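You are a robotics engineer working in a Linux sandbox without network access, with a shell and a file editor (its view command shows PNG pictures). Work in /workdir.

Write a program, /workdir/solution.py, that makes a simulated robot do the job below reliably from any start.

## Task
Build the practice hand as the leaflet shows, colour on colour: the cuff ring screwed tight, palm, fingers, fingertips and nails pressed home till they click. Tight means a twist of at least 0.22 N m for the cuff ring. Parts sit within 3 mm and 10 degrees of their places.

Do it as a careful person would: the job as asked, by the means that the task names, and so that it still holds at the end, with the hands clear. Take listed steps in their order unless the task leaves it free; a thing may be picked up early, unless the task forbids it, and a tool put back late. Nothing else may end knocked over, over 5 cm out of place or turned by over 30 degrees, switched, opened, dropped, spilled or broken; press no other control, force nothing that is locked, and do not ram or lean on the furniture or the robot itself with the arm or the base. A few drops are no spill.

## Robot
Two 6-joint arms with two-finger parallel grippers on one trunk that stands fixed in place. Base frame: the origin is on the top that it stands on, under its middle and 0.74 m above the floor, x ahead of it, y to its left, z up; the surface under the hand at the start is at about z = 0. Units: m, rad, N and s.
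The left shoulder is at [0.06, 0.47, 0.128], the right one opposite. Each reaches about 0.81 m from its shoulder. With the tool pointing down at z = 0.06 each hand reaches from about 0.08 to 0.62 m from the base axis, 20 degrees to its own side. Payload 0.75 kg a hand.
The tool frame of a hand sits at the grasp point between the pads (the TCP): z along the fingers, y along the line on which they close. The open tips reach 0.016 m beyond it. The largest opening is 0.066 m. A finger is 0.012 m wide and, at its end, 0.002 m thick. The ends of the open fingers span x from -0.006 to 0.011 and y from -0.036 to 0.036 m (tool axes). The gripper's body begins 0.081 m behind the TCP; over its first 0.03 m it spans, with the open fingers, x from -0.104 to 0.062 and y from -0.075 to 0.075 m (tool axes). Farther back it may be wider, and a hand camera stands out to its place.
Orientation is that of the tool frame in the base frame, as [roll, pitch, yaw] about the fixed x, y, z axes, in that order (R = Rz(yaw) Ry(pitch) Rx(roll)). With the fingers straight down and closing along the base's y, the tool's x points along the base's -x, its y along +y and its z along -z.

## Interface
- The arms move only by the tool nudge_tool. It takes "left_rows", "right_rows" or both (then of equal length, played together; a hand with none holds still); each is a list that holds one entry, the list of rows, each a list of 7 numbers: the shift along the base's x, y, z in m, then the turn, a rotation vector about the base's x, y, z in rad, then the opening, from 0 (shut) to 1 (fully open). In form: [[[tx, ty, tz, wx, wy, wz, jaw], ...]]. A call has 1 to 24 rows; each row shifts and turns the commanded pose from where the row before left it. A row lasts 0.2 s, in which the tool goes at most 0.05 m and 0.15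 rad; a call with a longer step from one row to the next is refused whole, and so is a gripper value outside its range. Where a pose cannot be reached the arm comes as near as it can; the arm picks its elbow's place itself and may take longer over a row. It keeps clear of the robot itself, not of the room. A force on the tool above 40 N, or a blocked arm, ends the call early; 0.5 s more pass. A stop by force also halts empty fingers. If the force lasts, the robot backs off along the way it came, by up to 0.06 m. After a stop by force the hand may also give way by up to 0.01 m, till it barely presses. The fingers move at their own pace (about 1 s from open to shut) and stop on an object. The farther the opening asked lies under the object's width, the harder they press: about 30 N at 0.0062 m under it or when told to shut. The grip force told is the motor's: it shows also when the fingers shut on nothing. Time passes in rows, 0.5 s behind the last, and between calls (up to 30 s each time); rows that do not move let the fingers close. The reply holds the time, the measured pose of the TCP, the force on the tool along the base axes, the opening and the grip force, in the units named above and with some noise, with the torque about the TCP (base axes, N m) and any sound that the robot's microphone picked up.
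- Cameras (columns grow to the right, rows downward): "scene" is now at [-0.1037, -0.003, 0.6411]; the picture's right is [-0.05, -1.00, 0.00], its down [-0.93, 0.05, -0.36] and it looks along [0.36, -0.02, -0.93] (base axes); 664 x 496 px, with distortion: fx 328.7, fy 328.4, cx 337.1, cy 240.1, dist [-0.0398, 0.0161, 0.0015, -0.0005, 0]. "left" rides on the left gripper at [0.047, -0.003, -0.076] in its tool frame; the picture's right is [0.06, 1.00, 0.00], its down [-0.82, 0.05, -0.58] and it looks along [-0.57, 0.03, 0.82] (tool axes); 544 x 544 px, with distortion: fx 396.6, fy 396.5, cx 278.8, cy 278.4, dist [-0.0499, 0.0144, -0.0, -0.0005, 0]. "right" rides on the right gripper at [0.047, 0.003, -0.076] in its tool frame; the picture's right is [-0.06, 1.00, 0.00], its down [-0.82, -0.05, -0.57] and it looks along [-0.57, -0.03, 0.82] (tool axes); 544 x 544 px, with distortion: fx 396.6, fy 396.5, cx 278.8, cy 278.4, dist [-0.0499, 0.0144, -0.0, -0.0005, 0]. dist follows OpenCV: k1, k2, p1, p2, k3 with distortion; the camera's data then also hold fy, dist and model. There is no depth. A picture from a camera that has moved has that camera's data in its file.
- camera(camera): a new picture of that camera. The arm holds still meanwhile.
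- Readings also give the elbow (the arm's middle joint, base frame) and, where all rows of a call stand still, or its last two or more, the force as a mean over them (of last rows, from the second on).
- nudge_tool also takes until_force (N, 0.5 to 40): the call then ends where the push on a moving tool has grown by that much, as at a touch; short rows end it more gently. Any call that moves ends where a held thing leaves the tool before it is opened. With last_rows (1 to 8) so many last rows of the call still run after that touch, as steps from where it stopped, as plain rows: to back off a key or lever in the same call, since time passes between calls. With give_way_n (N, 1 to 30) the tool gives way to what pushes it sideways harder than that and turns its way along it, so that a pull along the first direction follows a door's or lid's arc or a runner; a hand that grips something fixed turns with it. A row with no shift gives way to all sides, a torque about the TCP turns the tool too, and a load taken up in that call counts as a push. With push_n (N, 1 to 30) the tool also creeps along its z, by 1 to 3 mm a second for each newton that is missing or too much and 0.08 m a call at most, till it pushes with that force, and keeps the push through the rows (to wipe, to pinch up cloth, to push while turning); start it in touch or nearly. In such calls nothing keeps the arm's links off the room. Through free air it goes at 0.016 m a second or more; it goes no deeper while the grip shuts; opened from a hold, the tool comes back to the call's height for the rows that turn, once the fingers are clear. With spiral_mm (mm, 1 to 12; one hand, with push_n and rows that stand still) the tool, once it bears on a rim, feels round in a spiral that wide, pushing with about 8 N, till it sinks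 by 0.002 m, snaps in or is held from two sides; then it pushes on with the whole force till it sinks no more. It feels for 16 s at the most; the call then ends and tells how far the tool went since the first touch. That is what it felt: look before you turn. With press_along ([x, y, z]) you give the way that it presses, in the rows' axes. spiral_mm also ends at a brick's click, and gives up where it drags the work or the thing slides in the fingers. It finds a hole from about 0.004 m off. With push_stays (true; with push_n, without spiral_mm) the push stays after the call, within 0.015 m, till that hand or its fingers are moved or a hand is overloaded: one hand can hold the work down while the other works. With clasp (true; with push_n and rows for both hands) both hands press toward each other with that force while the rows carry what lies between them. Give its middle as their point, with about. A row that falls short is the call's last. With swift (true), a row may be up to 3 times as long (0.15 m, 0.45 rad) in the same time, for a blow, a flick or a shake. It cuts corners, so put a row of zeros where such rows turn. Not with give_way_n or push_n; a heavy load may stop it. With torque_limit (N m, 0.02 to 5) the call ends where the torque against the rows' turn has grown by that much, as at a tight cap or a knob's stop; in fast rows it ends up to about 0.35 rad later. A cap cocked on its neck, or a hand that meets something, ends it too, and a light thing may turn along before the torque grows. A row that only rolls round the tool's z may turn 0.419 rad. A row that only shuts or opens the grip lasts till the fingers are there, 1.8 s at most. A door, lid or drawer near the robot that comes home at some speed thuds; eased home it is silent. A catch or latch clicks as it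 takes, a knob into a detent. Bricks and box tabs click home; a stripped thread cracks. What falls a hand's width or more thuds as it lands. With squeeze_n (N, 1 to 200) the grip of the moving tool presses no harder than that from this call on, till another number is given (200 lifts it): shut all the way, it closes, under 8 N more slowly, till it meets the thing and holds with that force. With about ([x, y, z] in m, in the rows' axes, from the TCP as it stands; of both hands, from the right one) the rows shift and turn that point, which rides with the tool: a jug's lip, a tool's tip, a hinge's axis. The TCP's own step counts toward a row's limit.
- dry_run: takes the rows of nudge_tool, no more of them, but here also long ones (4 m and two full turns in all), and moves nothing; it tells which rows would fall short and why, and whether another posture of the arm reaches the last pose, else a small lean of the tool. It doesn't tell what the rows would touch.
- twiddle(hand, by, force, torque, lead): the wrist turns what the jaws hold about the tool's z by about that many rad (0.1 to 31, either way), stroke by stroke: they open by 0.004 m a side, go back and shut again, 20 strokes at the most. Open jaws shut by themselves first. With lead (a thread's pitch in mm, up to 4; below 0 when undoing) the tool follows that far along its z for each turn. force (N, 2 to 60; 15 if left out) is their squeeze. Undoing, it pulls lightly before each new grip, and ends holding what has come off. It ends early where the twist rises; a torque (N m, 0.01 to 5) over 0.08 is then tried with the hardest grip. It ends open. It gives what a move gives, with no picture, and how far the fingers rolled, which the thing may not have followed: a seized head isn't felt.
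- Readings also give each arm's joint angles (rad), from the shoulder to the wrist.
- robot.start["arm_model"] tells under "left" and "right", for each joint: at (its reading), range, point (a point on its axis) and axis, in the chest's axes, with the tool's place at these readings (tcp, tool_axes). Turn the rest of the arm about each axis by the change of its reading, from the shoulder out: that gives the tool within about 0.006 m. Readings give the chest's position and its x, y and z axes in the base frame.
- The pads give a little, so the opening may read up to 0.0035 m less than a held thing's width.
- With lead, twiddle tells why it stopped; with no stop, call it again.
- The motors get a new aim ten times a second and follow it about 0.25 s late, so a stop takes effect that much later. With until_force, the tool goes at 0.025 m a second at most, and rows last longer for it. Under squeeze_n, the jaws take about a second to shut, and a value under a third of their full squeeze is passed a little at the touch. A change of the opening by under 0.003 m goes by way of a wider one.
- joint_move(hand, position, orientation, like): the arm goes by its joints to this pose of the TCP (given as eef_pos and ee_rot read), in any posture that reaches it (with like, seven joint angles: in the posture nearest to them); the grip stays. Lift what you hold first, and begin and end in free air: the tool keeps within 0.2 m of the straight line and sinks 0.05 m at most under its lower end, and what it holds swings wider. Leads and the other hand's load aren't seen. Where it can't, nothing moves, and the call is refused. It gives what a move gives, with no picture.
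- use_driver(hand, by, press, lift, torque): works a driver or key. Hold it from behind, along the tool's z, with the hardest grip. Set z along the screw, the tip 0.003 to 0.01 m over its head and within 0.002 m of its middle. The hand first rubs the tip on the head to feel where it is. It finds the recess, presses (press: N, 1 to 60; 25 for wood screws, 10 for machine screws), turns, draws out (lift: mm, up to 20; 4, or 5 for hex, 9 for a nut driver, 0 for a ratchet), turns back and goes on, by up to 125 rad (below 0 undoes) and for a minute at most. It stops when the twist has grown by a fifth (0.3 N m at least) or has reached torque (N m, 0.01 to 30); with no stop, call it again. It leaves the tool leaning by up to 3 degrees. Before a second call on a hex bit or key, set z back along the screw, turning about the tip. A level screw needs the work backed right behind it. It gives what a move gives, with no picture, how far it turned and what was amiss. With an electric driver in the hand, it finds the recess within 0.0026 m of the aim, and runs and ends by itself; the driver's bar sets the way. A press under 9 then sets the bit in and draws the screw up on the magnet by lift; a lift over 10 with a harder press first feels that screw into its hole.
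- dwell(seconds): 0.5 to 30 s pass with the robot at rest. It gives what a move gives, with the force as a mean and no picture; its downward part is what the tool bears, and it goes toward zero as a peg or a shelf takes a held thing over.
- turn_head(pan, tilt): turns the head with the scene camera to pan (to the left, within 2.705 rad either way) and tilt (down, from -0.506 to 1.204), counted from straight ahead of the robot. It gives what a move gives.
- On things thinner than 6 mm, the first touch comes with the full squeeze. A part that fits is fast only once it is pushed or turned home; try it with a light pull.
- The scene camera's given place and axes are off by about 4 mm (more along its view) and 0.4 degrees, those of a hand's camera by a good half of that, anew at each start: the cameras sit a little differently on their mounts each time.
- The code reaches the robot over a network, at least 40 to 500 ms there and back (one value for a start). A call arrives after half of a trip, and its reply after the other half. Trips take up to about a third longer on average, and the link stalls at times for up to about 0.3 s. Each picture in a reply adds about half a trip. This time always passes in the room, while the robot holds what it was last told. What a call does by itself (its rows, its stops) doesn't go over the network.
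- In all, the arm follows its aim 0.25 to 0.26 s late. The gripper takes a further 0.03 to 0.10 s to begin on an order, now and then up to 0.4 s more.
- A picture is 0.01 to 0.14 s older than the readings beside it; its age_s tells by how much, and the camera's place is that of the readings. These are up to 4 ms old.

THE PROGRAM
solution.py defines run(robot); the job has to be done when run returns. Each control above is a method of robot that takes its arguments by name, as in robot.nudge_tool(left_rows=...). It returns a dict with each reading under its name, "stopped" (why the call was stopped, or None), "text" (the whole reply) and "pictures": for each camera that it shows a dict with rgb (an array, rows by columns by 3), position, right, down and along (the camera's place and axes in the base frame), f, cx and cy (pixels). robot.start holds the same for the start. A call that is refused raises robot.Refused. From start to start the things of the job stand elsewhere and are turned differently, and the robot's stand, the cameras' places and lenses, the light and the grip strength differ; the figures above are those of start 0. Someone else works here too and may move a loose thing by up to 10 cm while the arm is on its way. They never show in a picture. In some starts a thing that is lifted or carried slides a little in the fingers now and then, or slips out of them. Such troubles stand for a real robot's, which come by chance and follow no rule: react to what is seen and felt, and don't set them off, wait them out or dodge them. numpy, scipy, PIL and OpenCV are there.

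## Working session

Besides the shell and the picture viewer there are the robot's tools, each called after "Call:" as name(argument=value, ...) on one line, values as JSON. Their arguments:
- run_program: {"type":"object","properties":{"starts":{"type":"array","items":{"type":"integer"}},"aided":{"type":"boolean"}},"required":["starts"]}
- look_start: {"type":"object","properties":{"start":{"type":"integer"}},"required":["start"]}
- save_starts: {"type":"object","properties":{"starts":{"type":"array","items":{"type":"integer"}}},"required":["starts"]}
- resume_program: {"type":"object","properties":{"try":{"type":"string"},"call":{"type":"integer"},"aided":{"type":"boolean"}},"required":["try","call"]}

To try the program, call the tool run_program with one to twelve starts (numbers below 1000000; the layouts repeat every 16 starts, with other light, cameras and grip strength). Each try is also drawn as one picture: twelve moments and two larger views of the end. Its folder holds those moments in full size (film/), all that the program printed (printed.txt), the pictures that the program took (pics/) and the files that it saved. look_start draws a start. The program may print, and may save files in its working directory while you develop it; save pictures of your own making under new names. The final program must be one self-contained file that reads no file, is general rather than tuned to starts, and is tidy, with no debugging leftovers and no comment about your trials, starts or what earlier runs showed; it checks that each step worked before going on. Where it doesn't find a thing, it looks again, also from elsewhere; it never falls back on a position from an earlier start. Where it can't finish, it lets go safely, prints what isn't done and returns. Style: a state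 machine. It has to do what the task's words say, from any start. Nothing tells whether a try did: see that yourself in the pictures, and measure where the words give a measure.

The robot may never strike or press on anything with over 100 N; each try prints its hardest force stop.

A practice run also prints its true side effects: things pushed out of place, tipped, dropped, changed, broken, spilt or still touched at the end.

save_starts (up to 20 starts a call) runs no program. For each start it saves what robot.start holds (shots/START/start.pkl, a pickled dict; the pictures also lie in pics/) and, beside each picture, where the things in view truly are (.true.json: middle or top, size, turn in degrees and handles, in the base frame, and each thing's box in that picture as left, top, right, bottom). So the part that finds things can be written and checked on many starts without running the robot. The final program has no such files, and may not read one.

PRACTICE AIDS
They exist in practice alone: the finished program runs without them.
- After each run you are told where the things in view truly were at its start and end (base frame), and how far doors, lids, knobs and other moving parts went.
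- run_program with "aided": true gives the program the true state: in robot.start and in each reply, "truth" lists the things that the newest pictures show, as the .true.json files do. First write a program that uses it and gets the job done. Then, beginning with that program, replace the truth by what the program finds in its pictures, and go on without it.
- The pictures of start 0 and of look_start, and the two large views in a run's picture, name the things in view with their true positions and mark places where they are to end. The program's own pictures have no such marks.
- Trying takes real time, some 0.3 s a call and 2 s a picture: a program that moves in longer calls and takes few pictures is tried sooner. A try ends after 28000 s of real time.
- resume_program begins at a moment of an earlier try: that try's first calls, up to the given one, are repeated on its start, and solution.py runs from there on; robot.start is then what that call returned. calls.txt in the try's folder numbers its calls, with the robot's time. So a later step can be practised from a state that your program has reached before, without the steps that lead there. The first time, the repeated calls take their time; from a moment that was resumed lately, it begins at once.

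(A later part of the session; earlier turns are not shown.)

```bash
cd /workdir; ls; wc -l src/*.py; cat dev.py; cat ed.py
```

```text
__pycache__
an.py
ba.pkl
ba2.py
dev.py
dim.json
dim0.py
ed.py
leaflets.pkl
lg.py
lib0.py
lv.py
mont.py
old
ov.py
pics
rec.py
runs
shots
solution.py
src
st.py
start0
t.py
t2.py
ta.py
th.py
tp.py
tpalm.py
ts.py
v
    95 src/a_geo.py
   246 src/b_shape.py
   302 src/c_see.py
   303 src/d_arm.py
   222 src/e_world.py
   237 src/f_space.py
   336 src/g_plan.py
   236 src/h_find.py
    84 src/i_move.py
   240 src/j_survey.py
   336 src/k_work.py
   188 src/l_job.py
  2825 total
"""loads the src pieces into one namespace, with development helpers"""
import glob,pickle,json,os,sys,time
def _load():
    g=globals()
    if not os.path.exists('/workdir/src/a_size.py'): g['DIM']=json.load(open('/workdir/dim.json'))
    for f in sorted(glob.glob('/workdir/src/[a-z]_*.py')): exec(compile(open(f).read(),f,'exec'),g)
_load()
np.set_printoptions(precision=2,suppress=True,linewidth=220)
from PIL import Image
U=np.array([1e3]*3+[57.3]*3)
def overlay(view,bodies,r=None,centre=None,size=400,label='',flip=True):
    d=Drawing(view,bodies); e=d.edges(2.5)
    im=np.clip(view.rgb,0,255).astype(np.uint8)
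    if centre is None: centre=view.size/2
    if r is None: r=view.size.max()/2
    s=size/(2*r); M=np.array([[s,0,size/2-s*centre[0]],[0,s,size/2-s*centre[1]]])
    if flip: M=np.array([[-s,0,size/2+s*centre[0]],[0,-s,size/2+s*centre[1]]])
    im=cv2.warpAffine(im,M,(size,size),flags=cv2.INTER_CUBIC)
    if e is not None and len(e['uv']):
        off,sc=find_edges(view,e,2)
        for uv,o,c in zip(e['uv']@M[:,:2].T+M[:,2],off,sc):
            cv2.circle(im,tuple(int(x) for x in np.round(uv*4)),3,(0,255,0) if c>.15 and abs(o)<1 else (255,0,255),-1,cv2.LINE_AA,2)
    cv2.putText(im,label,(2,12),0,0.42,(255,255,0),1,cv2.LINE_AA)
    return im
def grid(ims,out='/workdir/v/m.png',cols=5):
    ims=list(ims); cols=min(cols,len(ims)); ims+= [np.zeros_like(ims[0])]*(-len(ims)%cols)
    Image.fromarray(np.vstack([np.hstack(ims[i:i+cols]) for i in range(0,len(ims),cols)])).save(out)
def myname(n):
    for k in ('base','wrist','ring','palm'):
        if k in n: return k
    if 'board' in n or n=='leaflet': return n
    return n.split('-')[0].split()[0]+(' nail' if 'nail' in n else ' tip' if 'tip' in n else ' finger')
def true_pose(t):
    s=shape_of(myname(t['name'])); R=rot_z(t['yaw']*DEG); m=s.middle.copy(); m[2]=0
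    return pose(np.r_[t['centre'][:2],t['foot_top_z'][0]+(0.006 if 'nail tip' in t['name'] else 0)]-R@m,R)
def layout(start):
    T={}
    for f in glob.glob(f'/workdir/shots/{start%16}/pics/*.true.json'):
        d=json.load(open(f)); T.update({myname(x['name']):x for x in (d if isinstance(d,list) else d['things'])})
    return T
class Tap:
    """stands in for the robot: counts calls, keeps truth and prints unusual text"""
    def __init__(s,robot): s.r=robot; s.start=robot.start; s.Refused=robot.Refused; s.n=0; s.pics=0; s.truth={}; s.note(robot.start); s.clock=0
    def note(s,r): s.truth.update({myname(t['name']):t for t in r.get('truth',[])}); s.clock=r.get('clock',getattr(s,'clock',0))
    def __getattr__(s,k):
        def f(**kw):
            if s.n>s.__dict__.get('limit',1e9): raise Stop()
            r=getattr(s.r,k)(**kw); s.n+=1; s.pics+=k=='camera'; s.note(r)
            extra=[l for l in r['text'].split('\n') if l and not l.startswith(('clock','left_','right_','chest','head pan','left joints allow','right joints allow','picture','The picture','stops so far'))]
            if k not in('camera',) and extra: print('   [%d %s]'%(s.n,k),*dict.fromkeys(x.replace('; the commanded pose is now the measured one','; RESET') for x in extra))
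            return r
        return f
class Fixed:
    def __init__(s): s.T=np.eye(4)
def shot(s): return pickle.load(open(f'/workdir/shots/{s}/start.pkl','rb'))
def scene_view(pic): return View(pic,Fixed(),camera_pose(pic))
class Dummy:
    def __init__(s,start): s.start=start
def keep(view):
    """a view, frozen, small enough to store"""
    import copy
    v=copy.copy(view); v.masks={}; v.carrier=Fixed(); v.carrier.T=view.carrier.T.copy(); v.rgb=np.clip(view.rgb*200,0,65535).astype(np.uint16); return v
def thaw(v):
    v.rgb=v.rgb.astype(np.float32)/200 if v.rgb.dtype==np.uint16 else v.rgb; return v
def lying_pose(t,roll=0.):
    n=myname(t['name']); s=shape_of(n); R=rot_z(t['yaw']*DEG)@rot_x(t['tilt']*DEG)@rot_z(roll*(n!='palm'))
    return pose(np.array(t['centre'])-R@s.middle,R)
def quiet(): sys.stdout=open('log.txt','w',buffering=1)
Fixed.chain=lambda s:[s]
Fixed.place=property(lambda s:s.T)
def errors(w,truth):
    out=[]
    for n,t in w.things.items():
        if n in truth and n!='leaflet':
            x=truth[n]; e=(t.middle-x['centre'])*1e3; dy=wrap(heading(t.place[:3,0])-x['yaw']*DEG)/DEG*(n!='ring')
            if x['tilt']>30: dy=0
            out.append((n,e.round(1).tolist(),round(float(dy)),round(tilt_of(t.place)/DEG-x['tilt'])))
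    return out
def spy():
    """logs looks and keeps small overlays"""
    look=World.look
    def wrapped(w,view,subjects=(),**k):
        t0=time.time(); arm=view.carrier; before=arm.T; rel=[inv(arm.T)@s.place for s in subjects]
        ok=look(w,view,subjects,**k)
        if subjects:
            print('  look %d %s %s'%(w.robot.n,arm.side[0],'ok' if ok else 'FAIL'),*['|%s m%.2f n%d d%s'%(s.name,s.match,s.seen,np.round(gap(s.place,arm.T@x)*U,1).tolist()) for s,x in zip(subjects,rel)])
            s=subjects[-1]; d=norm(s.middle-view.T[:3,3]); r=float(np.clip(396*.75*norm(s.shape.high-s.shape.low)/d,110,280))
            m=[(b,b.mute,b.match,b.seen) for b in list(w.things.values())]
            for b in subjects: b.mute=False
            im=overlay(view,w.in_sight(view)+[arm.jaws],r=r,centre=view.project(s.middle)[0],size=380,label='%d %s %s'%(w.robot.n,s.name,'' if ok else 'FAIL'))
            Image.fromarray(im).save('o_%04d.jpg'%w.robot.n,quality=88)
        return ok
    World.look=wrapped
    g=globals(); rec=g['recognise']; rs=g['respin']
    def recognise(w,view,around,blob,names):
        t0=time.time(); x=rec(w,view,around,blob,names); print('  recognise',w.robot.n,blob.point,'%.3f'%blob.size,x and (x.name,round(float(x.score),2),round(tilt_of(x.T)/DEG)),'%.1fs'%(time.time()-t0)); return x
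    def respin(w,view,thing):
        x=rs(w,view,thing)
        if x is not None: print('  RESPIN',w.robot.n,thing.name,gap(x,thing.place)*U)
        return x
    g['recognise']=recognise; g['respin']=respin
def dump(w,name):
    r=w.robot; hold=[w,w.head]+w.arms
    for x in hold: x.robot=None
    pickle.dump((w,r.n,r.truth),open(name,'wb'))
    for x in hold: x.robot=r
def sheet(run,first=0,count=24,cols=6,size=300,pick=None):
    F=sorted(glob.glob(f'/workdir/runs/{run}*/o_*.jpg')); F=[f for f in F if (int(f[-8:-4]) in pick if pick else int(f[-8:-4])>=first)][:count]
    grid([np.array(Image.open(f).resize((size,size),Image.LANCZOS)) for f in F],cols=cols)
def trace():
    """logs the states and the details of inserting"""
    g=globals()
    for st in State:
        n=st.name.lower()
        if hasattr(Job,n):
            def wrap_(fn,n):
                def f(job):
                    h=job.handling; t0=time.time()
                    print('#%d %s %s %s'%(job.world.robot.n,n.upper(),job.task,desc(h.move) if h and n in('approach','carry') else ''))
                    if n in('choose',): checkpoint(job)
                    return fn(job)
                return f
            setattr(Job,n,wrap_(getattr(Job,n),n))
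    def after(cls,n,text):
        fn=getattr(cls,n)
        def f(s,*a,**k):
            r=fn(s,*a,**k); t=text(s,r,*a)
            if t: print('   ',n,t)
            return r
        setattr(cls,n,f)
    def off(h): return '%d off %s F %s w%.1f'%(h.world.robot.n,np.round(gap(inv(h.goal)@h.thing.place,np.eye(4))*U,1).tolist(),h.arm.force.round().tolist(),h.arm.width*1e3)
    for n in ('lower','press','draw_out'): after(Handling,n,lambda h,r,*a:off(h))
    after(Handling,'lift',lambda h,r:'%s in hand %s w%.1f'%(r,np.round(gap(h.thing.T,inv(h.move.hold.pose))*U,1).tolist(),h.arm.width*1e3))
    after(Arm,'settle',lambda a,r,T,p,*_:'%d %s'%(a.robot.n,np.round((carry(a.T,p)-carry(T,p))*1e3,1).tolist()))
    after(Arm,'roll',lambda a,r,x,*_:'%d %s by %.0f q6 %.0f Tz %.2f F %s z %.1f'%(a.robot.n,r,x/DEG,a.q[5]/DEG,a.torque[2],a.force.round().tolist(),a.T[2,3]*1e3))
    after(Turning,'screw',lambda s,r,*a:'%.0f %s %s'%(r[0]/DEG,r[1],truth_of(s.world,'ring','base')))
    after(Turning,'move_base',lambda s,r,goal:'left %s %s'%(gap(goal,s.world['base'].place)*U,truth_of(s.world,'base')))
    after(Handling,'let_go',lambda h,r:true_off(h.world,h.thing.name))
    after(Survey,'run',lambda s,r,*a:'missing %s bad %s'%(s.missing(),[e for e in errors(s.world,s.world.robot.truth) if norm(e[1])>7 or abs(e[2])>8 or abs(e[3])>8]))
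def truth_of(w,*names): return [(n,t['centre'],t['yaw'],t['tilt'],t['foot_top_z']) for n in names for t in [w.robot.truth.get(n)] if t]
def true_off(w,n):
    T=w.robot.truth
    if n not in T or 'base' not in T: return 'no truth'
    return 'TRUE %s %s tilt %s'%(n,np.round(gap(inv(true_pose(T['base'])@goal_of(n))@true_pose(T[n]),np.eye(4))*U)[[0,1,2,5]].tolist(),T[n]['tilt'])
def desc(m):
    R=m.hold.pose[:3,:3]; return '%s %.1f L%d b%d%s'%(m.arm.side[0],m.cost,round(np.arccos(np.clip(-R[2,2],-1,1))/DEG)*(1 if R[2,0]<1e-6 else -1),round(heading(-R[:,1])/DEG+90)%360,'' if m.final else ' ->(%.2f,%.2f)'%tuple(m.goal[:2,3]))
def checkpoint(job):
    w=job.world; r=w.robot; hold=[w,w.head]+w.arms
    for x in hold: x.robot=None
    try: pickle.dump((job,r.n,r.truth),open('cp_%04d.pkl'%r.n,'wb'))
    finally:
        for x in hold: x.robot=r
def restore(robot,run,n):
    job,n,truth=pickle.load(open(glob.glob(f'/workdir/runs/{run}*/cp_{n:04d}.pkl')[0],'rb')); w=job.world; r=Tap(robot); r.n=n; r.truth=truth
    for x in [w,w.head]+w.arms: x.robot=r
    w.dress(); return job
class Stop(Exception): pass
def drive(robot,resume=None,until=None,calls=4000):
    """runs the job with logging; until: a part after which to stop"""
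    import traceback
    quiet(); spy(); trace(); t0=time.time(); msg=''
    job=restore(robot,*resume) if resume else Job(Tap(robot)); r=job.world.robot; r.limit=r.n+calls
    Job.choose0=Job.choose
    Job.choose=lambda s:(_ for _ in ()).throw(Stop()) if until and all(s.is_seated(n) for n in until) else Job.choose0(s)
    if resume: Job.ready=lambda s: State.CHOOSE
    try: job.run()
    except Stop: msg='stopped'
    except Exception as e: traceback.print_exc(file=sys.stdout); msg=repr(e)
    sys.stdout=sys.__stdout__
    print(msg,'seated',sum(job.is_seated(n) for n in PARTS),'tight',job.tight,dict(job.setbacks),r.n,'calls',round(time.time()-t0),'s')
def edit(p,*pairs):
    p='/workdir/'+p; s=open(p).read()
    for a,b in pairs:
        if isinstance(a,tuple):
            i=s.index(a[0]); j=s.index(a[1],i) if a[1] else len(s); s=s[:i]+b+s[j:]; continue
        assert s.count(a)==1,(p,s.count(a),a[:60])
        s=s.replace(a,b)
    open(p,'w').write(s)
```

```bash
cd /workdir; cat src/k_work.py
```

```text
# ---------------------------------------------------------------- handling the parts

# Spreads of a held part's pose, along and about the tool's axes.
GRIPPED = np.array([0.0006, 0.001, 0.0006, 2 * DEG, 2 * DEG, 2 * DEG])
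SLID = np.array([0.001, 0.0002, 0.001, 0.5 * DEG, 2.5 * DEG, 1 * DEG])
PADS = np.array([PAD_MIDDLE, 0.0, 0.009])
PUSH = 2.5              # N, one step of pressing
MOST_PUSHES = 10
FEELERS = [(0, 0), (0, 0), (0, 0), (1.5, 0), (-1.5, 0), (0, 1.5), (0, -1.5), (2, 2), (-2, -2), (2, -2), (-2, 2)]    # mm
RING_REST = 0.004       # how much higher the ring lies before it is screwed
UNSCREWED = np.array([0.0007, 0.0007, 0.001, 1.2 * DEG, 1.2 * DEG, 1 * DEG])
PITCH = 0.002
WIND_UP = 4.5 * DEG     # how far the wrist winds up before the base follows
TIGHT = 0.36            # N m over what the turning hand's own friction reads


class Lost(Trouble):
    """A thing does not show where it should."""

    def __init__(self, thing):
        super().__init__(f"the {thing.name} is not where it was")
        self.thing = thing


def find_again(world, arm, things, spread):
    """A look at the things, the first of which may have been shifted meanwhile."""
    view = arm.picture()
    for share in (0.4, 1.5):
        world.belief.loosen(things[0].chain()[-1], spread * share)
        if world.look(view, things):
            return view
    raise Lost(things[0])


class Handling:
    """One arm takes one part to its goal."""

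    def __init__(self, world, thing, move):
        self.world, self.thing, self.move, self.arm, self.aborted = world, thing, move, move.arm, False

    # taking

    def grasp_pose(self):
        return self.thing.place @ self.move.hold.pose

    def approach(self):
        """Brings the open jaws before the part. False if it is turned otherwise than thought."""
        world, arm, thing = self.world, self.arm, self.thing
        take_turn(world, arm)
        arm.sync()
        travel(world, arm, arm.joints_at(back_off(self.grasp_pose(), 0.055)), self.move.hold.gape / OPENING)
        before, spread = thing.place, resting_spread(thing.chain()[-1].T)
        recheck(world, find_again(world, arm, [thing], spread), thing, spread)
        return norm(gap(thing.place, before) * np.repeat((1 / 0.015, 1 / (12 * DEG)), 3)) < 1

    def grasp(self):
        world, arm, thing = self.world, self.arm, self.thing
        arm.go(back_off(self.grasp_pose(), 0.025))
        find_again(world, arm, [thing], resting_spread(thing.chain()[-1].T) / 4)
        for distance in (0.012, 0.004):
            arm.go(back_off(self.grasp_pose(), distance), pace=0.4)
        if not arm.settle(self.grasp_pose(), PADS, 0.001, 4):
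            raise Lost(thing)
        arm.grip(0)
        if not max(self.move.hold.width - 0.006, 0.001) < arm.width < self.move.hold.width + 0.004:
            raise Lost(thing)
        T = inv(arm.T) @ thing.place
        world.put(thing.name, shifted(T, (0, -(T @ self.move.hold.pose)[1, 3], 0)), self.about_pads(T, GRIPPED), arm)
        arm.held = thing

    @staticmethod
    def about_pads(T, spread):
        lever = np.eye(6)
        lever[:3, 3:] = np.cross(np.eye(3), T[:3, 3] - PADS).T
        return lever @ covariance(spread) @ lever.T

    def lift(self):
        """False if the part turns out to be held otherwise than planned."""
        arm, thing = self.arm, self.thing
        start = arm.T
        for height in (0.008, 0.03):
            arm.go(shifted(start, height * UP), pace=0.3, free=height > 0.01)
        view = arm.picture()
        self.see_held(view)
        recheck(self.world, view, thing, self.about_pads(thing.T, 2 * GRIPPED))
        return norm(gap(inv(thing.T), self.move.hold.pose)[3:]) < 10 * DEG

    def see_held(self, view):
        """Measures how the part sits in the jaws, where it may have slid."""
        world, thing = self.world, self.thing
        for share in (0.4, 2, 5):
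            world.belief.loosen(thing, self.about_pads(thing.T, SLID * share))
            if self.arm.width > 0.001 and world.look(view, [thing]):
                return
        raise Lost(thing)

    # putting

    @property
    def goal(self):
        return self.move.goal if self.move.on is None else self.move.on.place @ self.move.goal

    @property
    def entry(self):
        return 0.0 if self.move.on is None else ENTRY[self.thing.kind]

    @property
    def bottom(self):
        return RING_REST * (self.thing.kind == "ring" and self.move.final)

    @property
    def clicks(self):
        return self.move.final and self.thing.kind not in ("wrist", "ring")

    @property
    def error(self):
        return self.thing.place[:3, 3] - self.goal[:3, 3]

    def tool_at(self, height, aside=0):
        return shifted(self.goal, height * UP + aside) @ inv(self.thing.T)

    def carry(self):
        """Brings the part over its goal, high enough to touch nothing before it has looked."""
        world, arm = self.world, self.arm
        heights = self.entry + HOVER + np.arange(0.01, 0.07, 0.01)
        q = arm.joints_at(np.array([self.tool_at(height) for height in heights]))
        room = Space(world, arm, load=self.thing).room_at(np.nan_to_num(q), [arm.width])
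        merit = np.where(leeway(q) > 0, np.minimum(room, 0.009) - 0.02 * heights, -1)
        travel(world, arm, q[merit.argmax()] if merit.max() > -1 else arm.joints_at(self.tool_at(self.entry + HOVER)))
        if self.move.on is not None:
            self.aim(STANDING / 3)
        while self.error[2] > self.entry + HOVER + 0.02:
            arm.go(self.tool_at(self.error[2] - 0.015))

    def aim(self, spread):
        """Looks at the held part together with the nearest thing that shows of what it goes on."""
        world, view, chain = self.world, self.arm.picture(), self.move.on.chain()
        self.see_held(view)
        for share in (1, 3):
            world.belief.loosen(chain[-1], spread * share)
            if any(world.look(view, [self.thing, landmark]) for landmark in chain):
                return
        raise Lost(self.move.on)

    def lower(self, bottom, aside=0):
        """Goes down in short steps, till the part is there or does not follow."""
        while not self.arm.clicked and self.error[2] > bottom + 0.001:
            before = self.error[2]
            self.arm.go(self.tool_at(max(before - 0.006, bottom - 0.002), aside), pace=0.1, free=False)
            if before - self.error[2] < 0.001:
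                break

    def insert(self):
        """Finds the way into the seat; where the part lands on the rim, it is lifted and aimed anew."""
        world, arm, thing, entry = self.world, self.arm, self.thing, self.entry
        for feeler in FEELERS:
            aside, arm.clicked = np.r_[feeler, 0] * MM, False
            arm.go(self.tool_at(entry + HOVER))
            self.aim(STANDING / 30)
            arm.go(self.tool_at(entry + 0.006, aside), pace=0.3)
            arm.settle(self.tool_at(entry + 0.0025, aside), thing.T[:3, 3], 0.0007, 5)
            self.lower(self.bottom, aside)
            if thing.kind == "nail" and self.error[2] > 0.003:
                self.press(2)
            if arm.clicked or self.error[2] < min(entry - 0.0018, self.bottom + 0.008):
                if self.press_home():
                    return
            elif abs(self.error[2] - entry) < 0.002:
                world.touch(thing, self.move.on, self.error[2] - entry, 0.0004)
            self.draw_out()
        raise Trouble(f"the {thing.name} does not go in")

    def press(self, pushes):
        arm, start = self.arm, self.error
        for _ in range(pushes):
            if arm.clicked or norm((self.error - start)[:2]) > 0.004:
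                break
            arm.push(self.thing.place[:3, 3], -PUSH * UP)

    def press_home(self):
        """Whether the part is all the way in. If no click is heard where one is due, a light pull tells."""
        arm = self.arm
        self.press(MOST_PUSHES if self.clicks else 1)
        if arm.clicked or not self.clicks:
            return arm.clicked or self.error[2] < self.bottom + 0.003
        arm.relax()
        self.aim(STANDING / 10)
        for _ in range(2):
            arm.push(self.thing.place[:3, 3], PUSH * UP)
        return self.error[2] < 0.0012

    def draw_out(self):
        """Lifts the part straight up, till it is clear of its seat."""
        for _ in range(int(self.entry / 0.005) + 3):
            if self.error[2] > self.entry + 0.004:
                return
            self.arm.go(shifted(self.arm.T, 0.008 * UP), pace=0.3, free=False)
        raise Trouble(f"the {self.thing.name} is stuck")

    def set_down(self):
        self.arm.clicked = False
        self.see_held(self.arm.picture())
        self.arm.go(self.tool_at(0.008), pace=0.4)
        self.lower(-0.004)

    def let_go(self):
        """Leaves the part where it is meant to be, and looks whether it stays."""
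        world, arm, thing, move = self.world, self.arm, self.thing, self.move
        arm.relax()
        if move.on is None:
            world.put(thing.name, laid(thing.place, 0), STANDING / 3)
        else:
            spread = SEATED if self.clicks else UNSCREWED if self.bottom else IN_SLOT
            world.put(thing.name, shifted(move.goal, self.bottom * UP), spread, move.on)
        arm.held, start = None, arm.T
        arm.grip(loosened(move.hold.width))
        for distance in (0.012, 0.035):
            arm.go(back_off(start, distance), pace=0.4)
        find_again(world, arm, [thing], STANDING / 3)

    # when it goes wrong

    def still_holds(self):
        self.arm.grip(0)
        return self.arm.width > max(self.move.hold.width - 0.008, 0.001)

    def abort(self):
        """Gets the part clear of its goal, to be set down elsewhere."""
        self.aborted = True
        if norm(self.error[:2]) < 0.01:
            self.draw_out()

    def abandon(self):
        """Lowers the part onto whatever is under it and lets go; where it then is has to be found out."""
        world, arm = self.world, self.arm
        try:
            for _ in range(30 * self.still_holds()):
                height = arm.T[2, 3]
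                arm.go(shifted(arm.T, -0.009 * UP), pace=0.3, free=False)
                if height - arm.T[2, 3] < 0.003:
                    break
        except Trouble:
            arm.relax()
        arm.held = None
        world.forget(self.thing)


class Turning:
    """The upright hand turns the base or the ring with its last joint, stroke by stroke."""

    def __init__(self, world, planner):
        self.world, self.planner, self.arm, self.twists = world, planner, None, [0.1]

    def take_hold(self, name, angle):
        """Grips for a turn by the angle (clockwise). Gives how much of it there is room for."""
        world, base = self.world, self.world["base"]
        stroke = self.planner.rolling(name, base.place)
        if stroke is None:
            raise Unreachable(f"no hand has room to turn the {name}")
        arm, (least, most) = stroke[0], stroke[1][:, 5]
        self.arm, angle = arm, np.clip(angle, least - most, most - least)
        first = np.clip(0, least + abs(angle) / 2, most - abs(angle) / 2) - angle / 2

        def tool_at(height):
            return over_axis(arm, base.place[:3, 3] * (1, 1, 0) + (ROLL_HEIGHT[name] + height) * UP, first)

        take_turn(world, arm)
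        travel(world, arm, arm.joints_at(tool_at(0.055)), 1.0)
        for height, spread in ((0.03, STANDING), (0.012, STANDING / 5)):
            find_again(world, arm, [base], spread)
            arm.go(tool_at(height))
        arm.go(tool_at(0.004), pace=0.3)
        if not arm.settle(tool_at(0), PADS, 0.0008, 4):
            raise Lost(world[name])
        arm.grip(0)
        if abs(arm.width - 2 * MM * (DIM["base"][2] if name == "base" else DIM["ring"][0])) > 0.004:
            raise Lost(world[name])
        return angle

    def release(self):
        arm = self.arm
        arm.relax()
        arm.grip(OPENING)
        arm.go(shifted(arm.T, 0.015 * UP), pace=0.4)
        arm.go(shifted(arm.T, 0.04 * UP))

    def move_base(self, goal):
        """One stroke toward the goal, with the base gripped by its boss."""
        world, base = self.world, self.world["base"]
        turn = gap(base.place, goal)[5]
        angle = self.take_hold("base", turn + WIND_UP * np.sign(turn))
        arm, grip = self.arm, inv(self.arm.T) @ base.place
        arm.roll(angle, pace=0.5)
        for _ in range(16):
            step = (goal - arm.T @ grip)[:3, 3] * (1, 1, 0)
            if norm(step) < 0.012:
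                break
            arm.push(arm.T[:3, 3], 2 * step / norm(step))
        turn = rot_z(WIND_UP * np.sign(angle) - angle) @ base.place[:3, :3]
        world.put("base", pose((arm.T @ grip)[:3, 3] * (1, 1, 0), turn), STANDING * (0.5, 0.5, 1, 1, 1, 3))
        self.release()
        if not recheck(world, arm.picture(), base, STANDING)[0]:
            raise Lost(base)

    def screw(self, angle):
        """One stroke on the ring. Gives how far it has turned, and whether it is tight."""
        angle = self.take_hold("ring", angle)
        arm, start, tight = self.arm, self.arm.q[5], False
        if angle < 0:
            arm.roll(angle, PITCH * angle / (2 * np.pi), pace=0.5)
        arm.push(arm.T[:3, 3], -PUSH * UP)
        for _ in range(15):
            more = min(start + angle - arm.q[5], 0.8)
            if tight or more < 0.1:
                break
            if arm.roll(more, PITCH * more / (2 * np.pi), pace=0.5, torque_limit=0.15):
                self.twists.append(arm.torque[2])
            else:
                tight = self.tighten(start + angle)
        turned = arm.q[5] - start
        self.release()
        return turned, tight

    def tighten(self, end):
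        """Creeps on. True once the twist is high enough, or stays up while the jaws slip."""
        arm, twists = self.arm, []
        arm.relax()
        arm.push(arm.T[:3, 3], -2 * PUSH * UP)
        while len(twists) < 14 and arm.q[5] < end:
            arm.roll(2.5 * DEG)
            twists.append(arm.torque[2] - np.median(self.twists))
            if len(twists) > 2 and min(twists[-2:]) > TIGHT:
                return True
            if len(twists) > 4 and max(twists[-3:]) < 0.1:
                return False
        return len(twists) > 8 and np.median(twists[-6:]) > 0.7 * TIGHT
```

```bash
cd /workdir; cat src/l_job.py; cat src/d_arm.py
```

```text
# ---------------------------------------------------------------- the state machine

State = Enum("State", "READY SURVEY CHOOSE TURN_BASE SCREW APPROACH GRASP CARRY PUT LET_GO RECOVER INSPECT FINISH END")
PATIENCE = 8            # setbacks that one step may have
HOPELESS = 90           # the cost from which a move leads nowhere


class Job:
    """Each state is a method that gives the next state. Trouble in any of them leads to RECOVER."""

    def __init__(self, robot):
        self.world = World(robot)
        self.surveyor, self.planner = Survey(self.world), Planner(self.world)
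        self.turning, self.handling = Turning(self.world, self.planner), None
        self.task, self.setbacks, self.doubted = "finding the parts", Counter(), []
        self.base_goal, self.strokes, self.screwed, self.tight = None, 0, 0.0, False

    def run(self):
        state = State.READY
        while state is not State.END:
            try:
                state = getattr(self, state.name.lower())()
            except (Trouble, self.world.robot.Refused) as trouble:
                state = self.set_back(trouble, state)

    def set_back(self, trouble, state):
        print(f"{self.task}: {trouble}")
        self.setbacks[self.task] += 1
        if isinstance(trouble, Lost):
            self.doubted.append(trouble.thing)
        if self.handling:
            self.planner.failures.append((self.handling.thing.name, self.handling.move))
        if self.setbacks[self.task] > PATIENCE + 3:
            return State.END if state is State.FINISH else State.FINISH
        return State.RECOVER

    def is_seated(self, name):
        things = self.world.things
        return name in things and things[name].on is not None and things[name].on is things.get(seat_of(name)[0])

    def ready(self):
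        for arm in self.world.arms:
            self.world.find_jaws(arm)
            arm.sync()
        self.world.strangers = [(pose([0.3, 0, 0.06]), (0.25, 0.36, 0.06), 0)]
        return State.SURVEY

    def survey(self):
        self.surveyor.run(self.doubted)
        self.doubted = []
        return State.CHOOSE

    def choose(self):
        world, planner, self.handling = self.world, self.planner, None
        if not self.is_seated("ring"):
            self.screwed, self.tight = 0.0, False
        elif not self.tight:
            return State.SCREW
        names = next(filter(None, ([name for name in step if not self.is_seated(name)] for step in STEPS)), None)
        if names is None:
            return State.INSPECT
        if names == ["wrist"] and self.base_is_amiss():
            return State.TURN_BASE
        found = [name for name in names if name in world.things]
        if not found:
            self.task = f"finding the {names[0]}"
            self.setbacks[self.task] += 3
            return State.SURVEY if self.setbacks[self.task] < PATIENCE else State.FINISH
        options = []
        for name in planner.order(names, world["base"].place, {name: planner.fetching(name) for name in names})[1]:
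            if name in found and all(move.cost > 12 for _, move in options):
                options.append((name, planner.move(world[name], planner.taking(world[name]))))
        name, move = min(options, key=lambda option: option[1].cost)
        self.task = f"the {name}"
        if move.cost > HOPELESS:
            self.doubted.append(world[name])
            raise Unreachable("no hand can bring it to its place")
        self.handling = Handling(world, world[name], move)
        return State.APPROACH

    def base_is_amiss(self):
        """Whether the base should first be turned so that the hands reach all its places well."""
        world = self.world
        if self.base_goal is None or norm((self.base_goal - world["base"].place)[:3, 3]) > 0.05:
            self.base_goal = self.planner.place_for_base()
        step = gap(self.base_goal, world["base"].place)
        return self.strokes < 6 and (abs(step[5]) > 8 * DEG or norm(step[:3]) > 0.02)

    def turn_base(self):
        self.task, self.strokes = "the base", self.strokes + 1
        self.turning.move_base(self.base_goal)
        return State.CHOOSE

    def screw(self):
        world, self.task = self.world, "the ring"
        turned, tight = self.turning.screw(2 * np.pi)
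        self.screwed += turned
        if tight and self.screwed < 1.2 * np.pi:
            self.screwed += self.turning.screw(-self.screwed - 0.5)[0]
            raise Trouble("it went on askew")
        if not tight and self.screwed > 10 * np.pi:
            self.screwed = 0.0
            raise Lost(world["ring"])
        rest = 0 if tight else max(RING_REST - PITCH * self.screwed / (2 * np.pi), 0)
        world.put("ring", shifted(seat_of("ring")[1], rest * UP), UNSCREWED, world["base"])
        if tight:
            self.tight = True
            world.put("wrist", seat_of("wrist")[1], SEATED * (2, 2, 1, 1, 1, 4), world["base"])
            find_again(world, self.turning.arm, [world["ring"], world["wrist"]], STANDING)
        return State.CHOOSE

    def approach(self):
        if self.handling.approach():
            return State.GRASP
        self.setbacks[self.task] += 0.5
        return State.CHOOSE if self.setbacks[self.task] < PATIENCE else State.FINISH

    def grasp(self):
        self.handling.grasp()
        if not self.handling.lift():
            self.plan_anew(direct=True)
        return State.CARRY

    def plan_anew(self, direct):
        handling = self.handling
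        move = self.planner.move(handling.thing, self.planner.holding(handling.thing, handling.move), direct)
        if np.isinf(move.cost):
            raise Unreachable("there is no place for it")
        handling.move = move

    def carry(self):
        self.handling.carry()
        return State.PUT

    def put(self):
        if self.handling.move.on is None:
            self.handling.set_down()
        else:
            self.handling.insert()
        return State.LET_GO

    def let_go(self):
        self.handling.let_go()
        if self.handling.move.final:
            print(f"{self.task} is in place")
        else:
            self.setbacks[self.task] += 1
        return State.CHOOSE if self.setbacks[self.task] < PATIENCE else State.FINISH

    def recover(self):
        """Puts down what is still held, frees the hands and takes stock."""
        world, handling = self.world, self.handling
        if handling and handling.arm.held:
            if handling.still_holds() and not handling.aborted:
                handling.abort()
                self.plan_anew(direct=False)
                return State.CARRY
            handling.abandon()
        self.handling = None
        for arm in world.arms:
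            withdraw(world, arm)
        return State.SURVEY if self.setbacks[self.task] < PATIENCE else State.FINISH

    def inspect(self):
        """A nail at its place shows that all under it still holds, too."""
        self.task = "the last look"
        for name in STEPS[-1]:
            if not self.surveyor.confirm(self.world[name]):
                self.doubted += self.world[name].chain()
        if self.doubted:
            raise Trouble("something has come off")
        return State.FINISH

    def finish(self):
        undone = [name for name in PARTS if not self.is_seated(name)] + ["screwing the ring tight"] * (not self.tight)
        print("Not done: " + ", ".join(undone) if undone else "The hand is built.")
        self.task = "clearing the hands"
        self.setbacks[self.task] += 2 * PATIENCE
        if self.handling and self.handling.arm.held:
            self.handling.abandon()
        for arm in self.world.arms:
            withdraw(self.world, arm)
            park(self.world, arm)
        return State.END


def run(robot):
    Job(robot).run()
# ---------------------------------------------------------------- the arms

UPPER_ARM = np.array([0.05955, 0.0, 0.3])
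FOREARM, HAND = 0.3, 0.2
LOWEST = np.array([-3.05, -1.81, 0.04, -3.05, 0.15, -3.05])
HIGHEST = np.array([3.05, 1.22, 3.1, 3.05, 2.199, 3.05])
STIFFNESS = np.array([43.0, 265.0, 227.0, 10.0, 37.0, 10.4])       # N m per rad
SAG = np.array([0.0, 2.23, 2.12, 12.0, 8.8, 0.0]) * DEG            # per metre that the hand's weight has as a lever
SLACK = np.array([0.31, 0.04, 0.02, 0.1, 0.08, 0.32]) * DEG        # what a joint's friction holds back without load
OPENING = 0.066
DOWN = np.diag([-1.0, 1.0, -1.0])


class Trouble(Exception):
    """A step did not go as planned."""


class Unreachable(Trouble):
    """No way leads there."""


def links(shoulder, q):
    """The tool's pose, and a point on each joint's axis and that axis."""
    waist = rot_z(q[..., 0])
    upper = waist @ rot_y(q[..., 1])
    fore = upper @ rot_y(q[..., 2]) @ rot_z(q[..., 3])
    tool = fore @ rot_y(q[..., 4]) @ rot_z(q[..., 5])
    elbow = shoulder + upper @ UPPER_ARM
    wrist = elbow + FOREARM * fore[..., 2]
    root = shoulder + 0 * elbow
    return (pose(wrist + HAND * tool[..., 2], tool), np.stack([root, root, elbow, wrist, wrist, wrist], -2),
            np.stack([waist[..., 2], waist[..., 1], waist[..., 1], fore[..., 2], fore[..., 1], tool[..., 2]], -2))


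def jacobian(shoulder, q, point):
    _, points, axes = links(shoulder, q)
    return np.r_[np.cross(axes, point - points).T, axes.T]


def joints_for(shoulder, T):
    """The joint angles for one pose or many; NaN where the arm is too short."""
    R = T[..., :3, :3]
    w = T[..., :3, 3] - HAND * R[..., 2] - shoulder
    waist, out = np.arctan2(w[..., 1], w[..., 0]), np.hypot(w[..., 0], w[..., 1])
    upper, crook = norm(UPPER_ARM), np.arctan2(UPPER_ARM[0], UPPER_ARM[2])
    c = ((w * w).sum(-1) - upper ** 2 - FOREARM ** 2) / (2 * upper * FOREARM)
    bend = np.arccos(np.where(np.abs(c) < 1, c, np.nan))
    lift = np.arctan2(out, w[..., 2]) - np.arctan2(FOREARM * np.sin(bend), upper + FOREARM * np.cos(bend))
    cw, sw, cp, sp = np.cos(waist), np.sin(waist), np.cos(lift + bend), np.sin(lift + bend)
    x, y, z = (np.einsum("...i,...ij->...j", np.stack(axis, -1), R)
               for axis in ((cw * cp, sw * cp, -sp), (-sw, cw, 0 * cw), (cw * sp, sw * sp, cp)))
    return np.stack([waist, lift - crook, bend + crook, np.arctan2(y[..., 2], x[..., 2]),
                     np.arccos(np.clip(z[..., 2], -1, 1)), np.arctan2(z[..., 1], -z[..., 0])], -1)


def lag_of(q):
    """How far the command must lead the joints against the arm's weight, and how much more against friction."""
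    T, points, _ = links(np.zeros(3), q)
    sag = SAG * jacobian(np.zeros(3), q, points[3] + 0.03 * T[:3, 2])[2]
    return sag, SLACK + 0.64 * np.abs(sag)


def leeway(q):
    """How far the joints are from their limits, a stretched elbow counting as one."""
    return np.nan_to_num(np.minimum(np.minimum(q - LOWEST, HIGHEST - q).min(-1), q[..., 2] - 0.5), nan=-9)


class Belief:
    """The joint covariance of all that is estimated. Each owner holds its own mean and can shift it."""

    def __init__(self):
        self.slots, self.P = {}, np.zeros((0, 0))

    def reset(self, owner, spread):
        if owner not in self.slots:
            self.slots[owner] = slice(len(self.P), len(self.P) + len(spread))
            self.P = np.pad(self.P, (0, len(spread)))
        self.fade(owner, np.zeros(len(spread)), spread)

    def drop(self, owner):
        slot = self.slots.pop(owner)
        self.P = np.delete(np.delete(self.P, slot, 0), slot, 1)
        size = slot.stop - slot.start
        self.slots = {other: s if s.start < slot.start else slice(s.start - size, s.stop - size)
                      for other, s in self.slots.items()}

    def fade(self, owner, keep, spread):
        slot = self.slots[owner]
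        self.P[slot] *= keep[:, None]
        self.P[:, slot] *= keep
        self.P[slot, slot] += covariance(spread)

    def loosen(self, owner, spread):
        self.fade(owner, np.ones(len(spread)), spread)

    def spread(self, owner):
        return np.sqrt(np.diag(self.P)[self.slots[owner]])

    def map(self, owners):
        """How the owners' poses follow from the state."""
        G = np.zeros((6 * len(owners), len(self.P)))
        for k, owner in enumerate(owners):
            G[6 * k:6 * k + 6, self.slots[owner]] = owner.sway()
        return G

    def learn(self, G, prior, step, posterior):
        gain = np.linalg.solve(prior, G @ self.P).T
        self.P -= gain @ (prior - posterior) @ gain.T
        self.P = (self.P + self.P.T) / 2
        change = gain @ step
        for owner, slot in self.slots.items():
            owner.shift(change[slot])


def covariance(spread):
    spread = np.asarray(spread, float)
    return np.diag(spread ** 2) if spread.ndim == 1 else spread


class Ears:
    """Counts the clicks of parts going home and the pops of parts coming loose."""

    def __init__(self):
        self.clicks = self.pops = 0

    def listen(self, reply):
        for heard in re.findall(r"heard: (.*)", reply["text"]):
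            self.clicks += len(re.findall(r"\b(snap|click)", heard))
            self.pops += len(re.findall(r"\bpop", heard))
        return reply


class Arm:
    """One arm. T is the true pose of its jaws: the readings, with the errors learnt so far."""

    PLAY = 0.12 * DEG

    def __init__(self, robot, side, belief, ears):
        self.robot, self.side, self.belief, self.ears = robot, side, belief, ears
        start = robot.start
        self.shoulder = np.array(start["chest position"]) + start["arm_model"][side]["point"][1]
        self.unlearn()
        self.bias, self.jaw, self.held, self.q, self.aim = np.zeros(6), 1.0, None, None, None
        self.jaws, self.refusals = Body(None, np.eye(4), self), []
        self.take(start)
        self.eye = inv(self.told) @ camera_pose(start["pictures"][side])

    def unlearn(self):
        self.offsets, self.play, self.flange = np.zeros(6), np.zeros(6), pose([0.0016, 0.0009, 0.001])
        self.belief.reset(self, np.r_[np.array([1.5, 1, 1, 3.5, 2, 3]) * DEG, [self.PLAY] * 6,
                                      [1.2 * MM] * 3, [0.25 * DEG] * 3])

    @property
    def place(self):
        return self.T

    def chain(self):
        return [self]

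    def shift(self, step):
        self.offsets, self.play = self.offsets + step[:6], self.play + step[6:12]
        self.flange = nudged(self.flange, step[12:])
        self.T = self.pose_at(self.q)

    def sway(self):
        J = jacobian(self.shoulder, self.q + self.offsets, self.T[:3, 3])
        return np.c_[J, J, np.kron(np.eye(2), self.T[:3, :3])]

    def pose_at(self, q):
        return links(self.shoulder, q + self.offsets + self.play)[0] @ self.flange

    def joints_at(self, T):
        """The joint readings at which the jaws truly have this pose."""
        return joints_for(self.shoulder, T @ inv(self.flange)) - self.offsets - self.play

    def take(self, reply):
        self.reply = reply
        self.force, self.torque = np.array(reply[self.side + "_wrist_force"]), np.array(reply[self.side + "_torque"])
        self.width = reply[self.side + "_grip_width"]
        self.jaws.shape = jaws_shape(self.width)
        turn = Rotation.from_euler("xyz", reply[self.side + "_ee_rot"]).as_matrix()
        self.is_at(pose(reply[self.side + "_eef_pos"], turn))

    def is_at(self, told):
        self.told = told
        q = joints_for(self.shoulder, told)
        if np.isnan(q).any():
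            q = self.q
        if self.q is not None:
            keep = np.exp(-np.abs(q - self.q).max() / 0.15 - 0.01)
            self.play = self.play * keep
            self.belief.fade(self, np.r_[np.ones(6), [keep] * 6, np.ones(6)],
                             np.r_[[0.02 * DEG * (1 - keep)] * 6, [self.PLAY * np.sqrt(1 - keep ** 2)] * 6, np.zeros(6)])
        self.q = q
        self.T = self.pose_at(q)

    def call(self, tool, **arguments):
        self.take(self.ears.listen(getattr(self.robot, tool)(**arguments)))

    def sync(self):
        """Sets the command to a known pose: the one at which the arm stays where it is."""
        self.aim, self.bias = self.q + lag_of(self.q)[0], np.zeros(6)
        T = links(self.shoulder, self.aim)[0]
        try:
            self.call("joint_move", hand=self.side, position=T[:3, 3].tolist(),
                      orientation=Rotation.from_matrix(T[:3, :3]).as_euler("xyz").tolist(),
                      like=self.reply[self.side + "_joint angles"])
        except self.robot.Refused:
            pass

    def send(self, rows, **options):
        """False if the torque limit ended the rows; any other stop is trouble."""
        for k in range(0, len(rows), 24):
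            self.call("nudge_tool", **{self.side + "_rows": [np.array(rows[k:k + 24]).tolist()]}, **options)
            stop, text = self.reply["stopped"], self.reply["text"]
            if stop or "out of reach" in text:
                self.aim = self.q.copy()
                if "now the measured one" not in text:
                    self.sync()
                if not stop:
                    self.refusals.append(self.q)
                    raise Unreachable(f"the {self.side} arm would meet the robot")
                if "torque" not in stop:
                    raise Trouble(f"the {self.side} arm was stopped: {stop}")
                return False
        return True

    def command(self, aims, jaw=None, pace=1.0, rest=0, **options):
        """Takes the command through these joint angles."""
        self.jaw = self.jaw if jaw is None else jaw
        rows = []
        for a, b in zip([self.aim] + list(aims), aims):
            count = 1
            while True:
                poses = links(self.shoulder, np.linspace(a, b, count + 1))[0]
                steps = np.array([gap(B, A) for A, B in zip(poses, poses[1:])])
                over = max(norm(steps[:, :3]).max() / 0.047, norm(steps[:, 3:]).max() / 0.143,
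                           np.abs(b - a).max() / count / 0.2) / pace
                if over <= 1:
                    break
                count = int(np.ceil(count * over))
            rows += [np.r_[step, self.jaw] for step in steps]
        self.aim = np.array(aims[-1])
        return self.send(rows + [np.r_[np.zeros(6), self.jaw]] * rest, **options)

    def follow(self, path, free=True, **options):
        """Takes the joints through these readings, with the command ahead of their friction and sag.
        What error is left after moves through free air, as from a load, is learnt as a bias."""
        sag, slack = lag_of(self.q)
        aims, lead = [], np.clip((self.aim - self.q - sag - self.bias) / slack, -1, 1)
        for last, q in zip([self.q] + list(path), path):
            way, (sag, slack) = np.clip((q - last) / (0.12 * DEG), -1, 1), lag_of(q)
            lead = lead + np.abs(way) * (np.sign(way) - lead)
            aims.append(q + sag + self.bias + lead * slack)
        self.command(aims, **options)
        if free and np.abs(self.q - q).max() < 1.5 * DEG:
            self.bias = self.bias + 0.25 * (q - self.q) * (np.abs(way) == 1)

    def line(self, T, pitch=0.02):
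        """Joint readings along the straight way to T."""
        step = gap(T, self.T)
        count = int(np.ceil(max(norm(step[:3]) / pitch, norm(step[3:]) / (5 * pitch), 1)))
        return [self.joints_at(nudged(self.T, step * k / count)) for k in range(1, count + 1)]

    def go(self, T, pitch=0.02, **options):
        path = self.line(T, pitch)
        if leeway(np.array(path)).min() < -0.1:
            raise Unreachable(f"the {self.side} arm is at the end of a joint")
        self.follow(path, **options)

    def settle(self, T, point, tolerance, tries):
        """Repeats a move till this point of the tool is at its place. False if it stays far off."""
        def error():
            return norm((carry(T, point) - carry(self.T, point)) * (1, 1, 0.4))

        for _ in range(tries):
            if error() > tolerance:
                self.go(T)
        return error() < 0.0025

    def give(self, point, force):
        """How far each soft joint gives under a force at the point."""
        return jacobian(self.shoulder, self.q, point)[:3].T @ force / STIFFNESS

    def push(self, point, force):
        self.command([self.aim + self.give(point, force)])

    def relax(self, bearing=0.0):
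        """Takes all force off the tool, but for so many newtons downward."""
        self.command([self.q + lag_of(self.q)[0] + self.bias + self.give(self.T[:3, 3], -bearing * UP)])

    def roll(self, angle, sink=0.0, **options):
        """Turns the last joint alone (clockwise, looking along the fingers), going down a little."""
        aim = joints_for(self.shoulder, shifted(links(self.shoulder, self.aim)[0], -sink * UP))
        return self.command([np.r_[aim[:5], self.aim[5] + angle]], **options)

    def grip(self, width):
        self.jaw = min(width / OPENING, 1.0)
        self.send([np.r_[np.zeros(6), self.jaw]] * 2)

    def picture(self):
        reply = self.ears.listen(self.robot.camera(camera=self.side))
        return View(reply["pictures"][self.side], self, self.eye)
```

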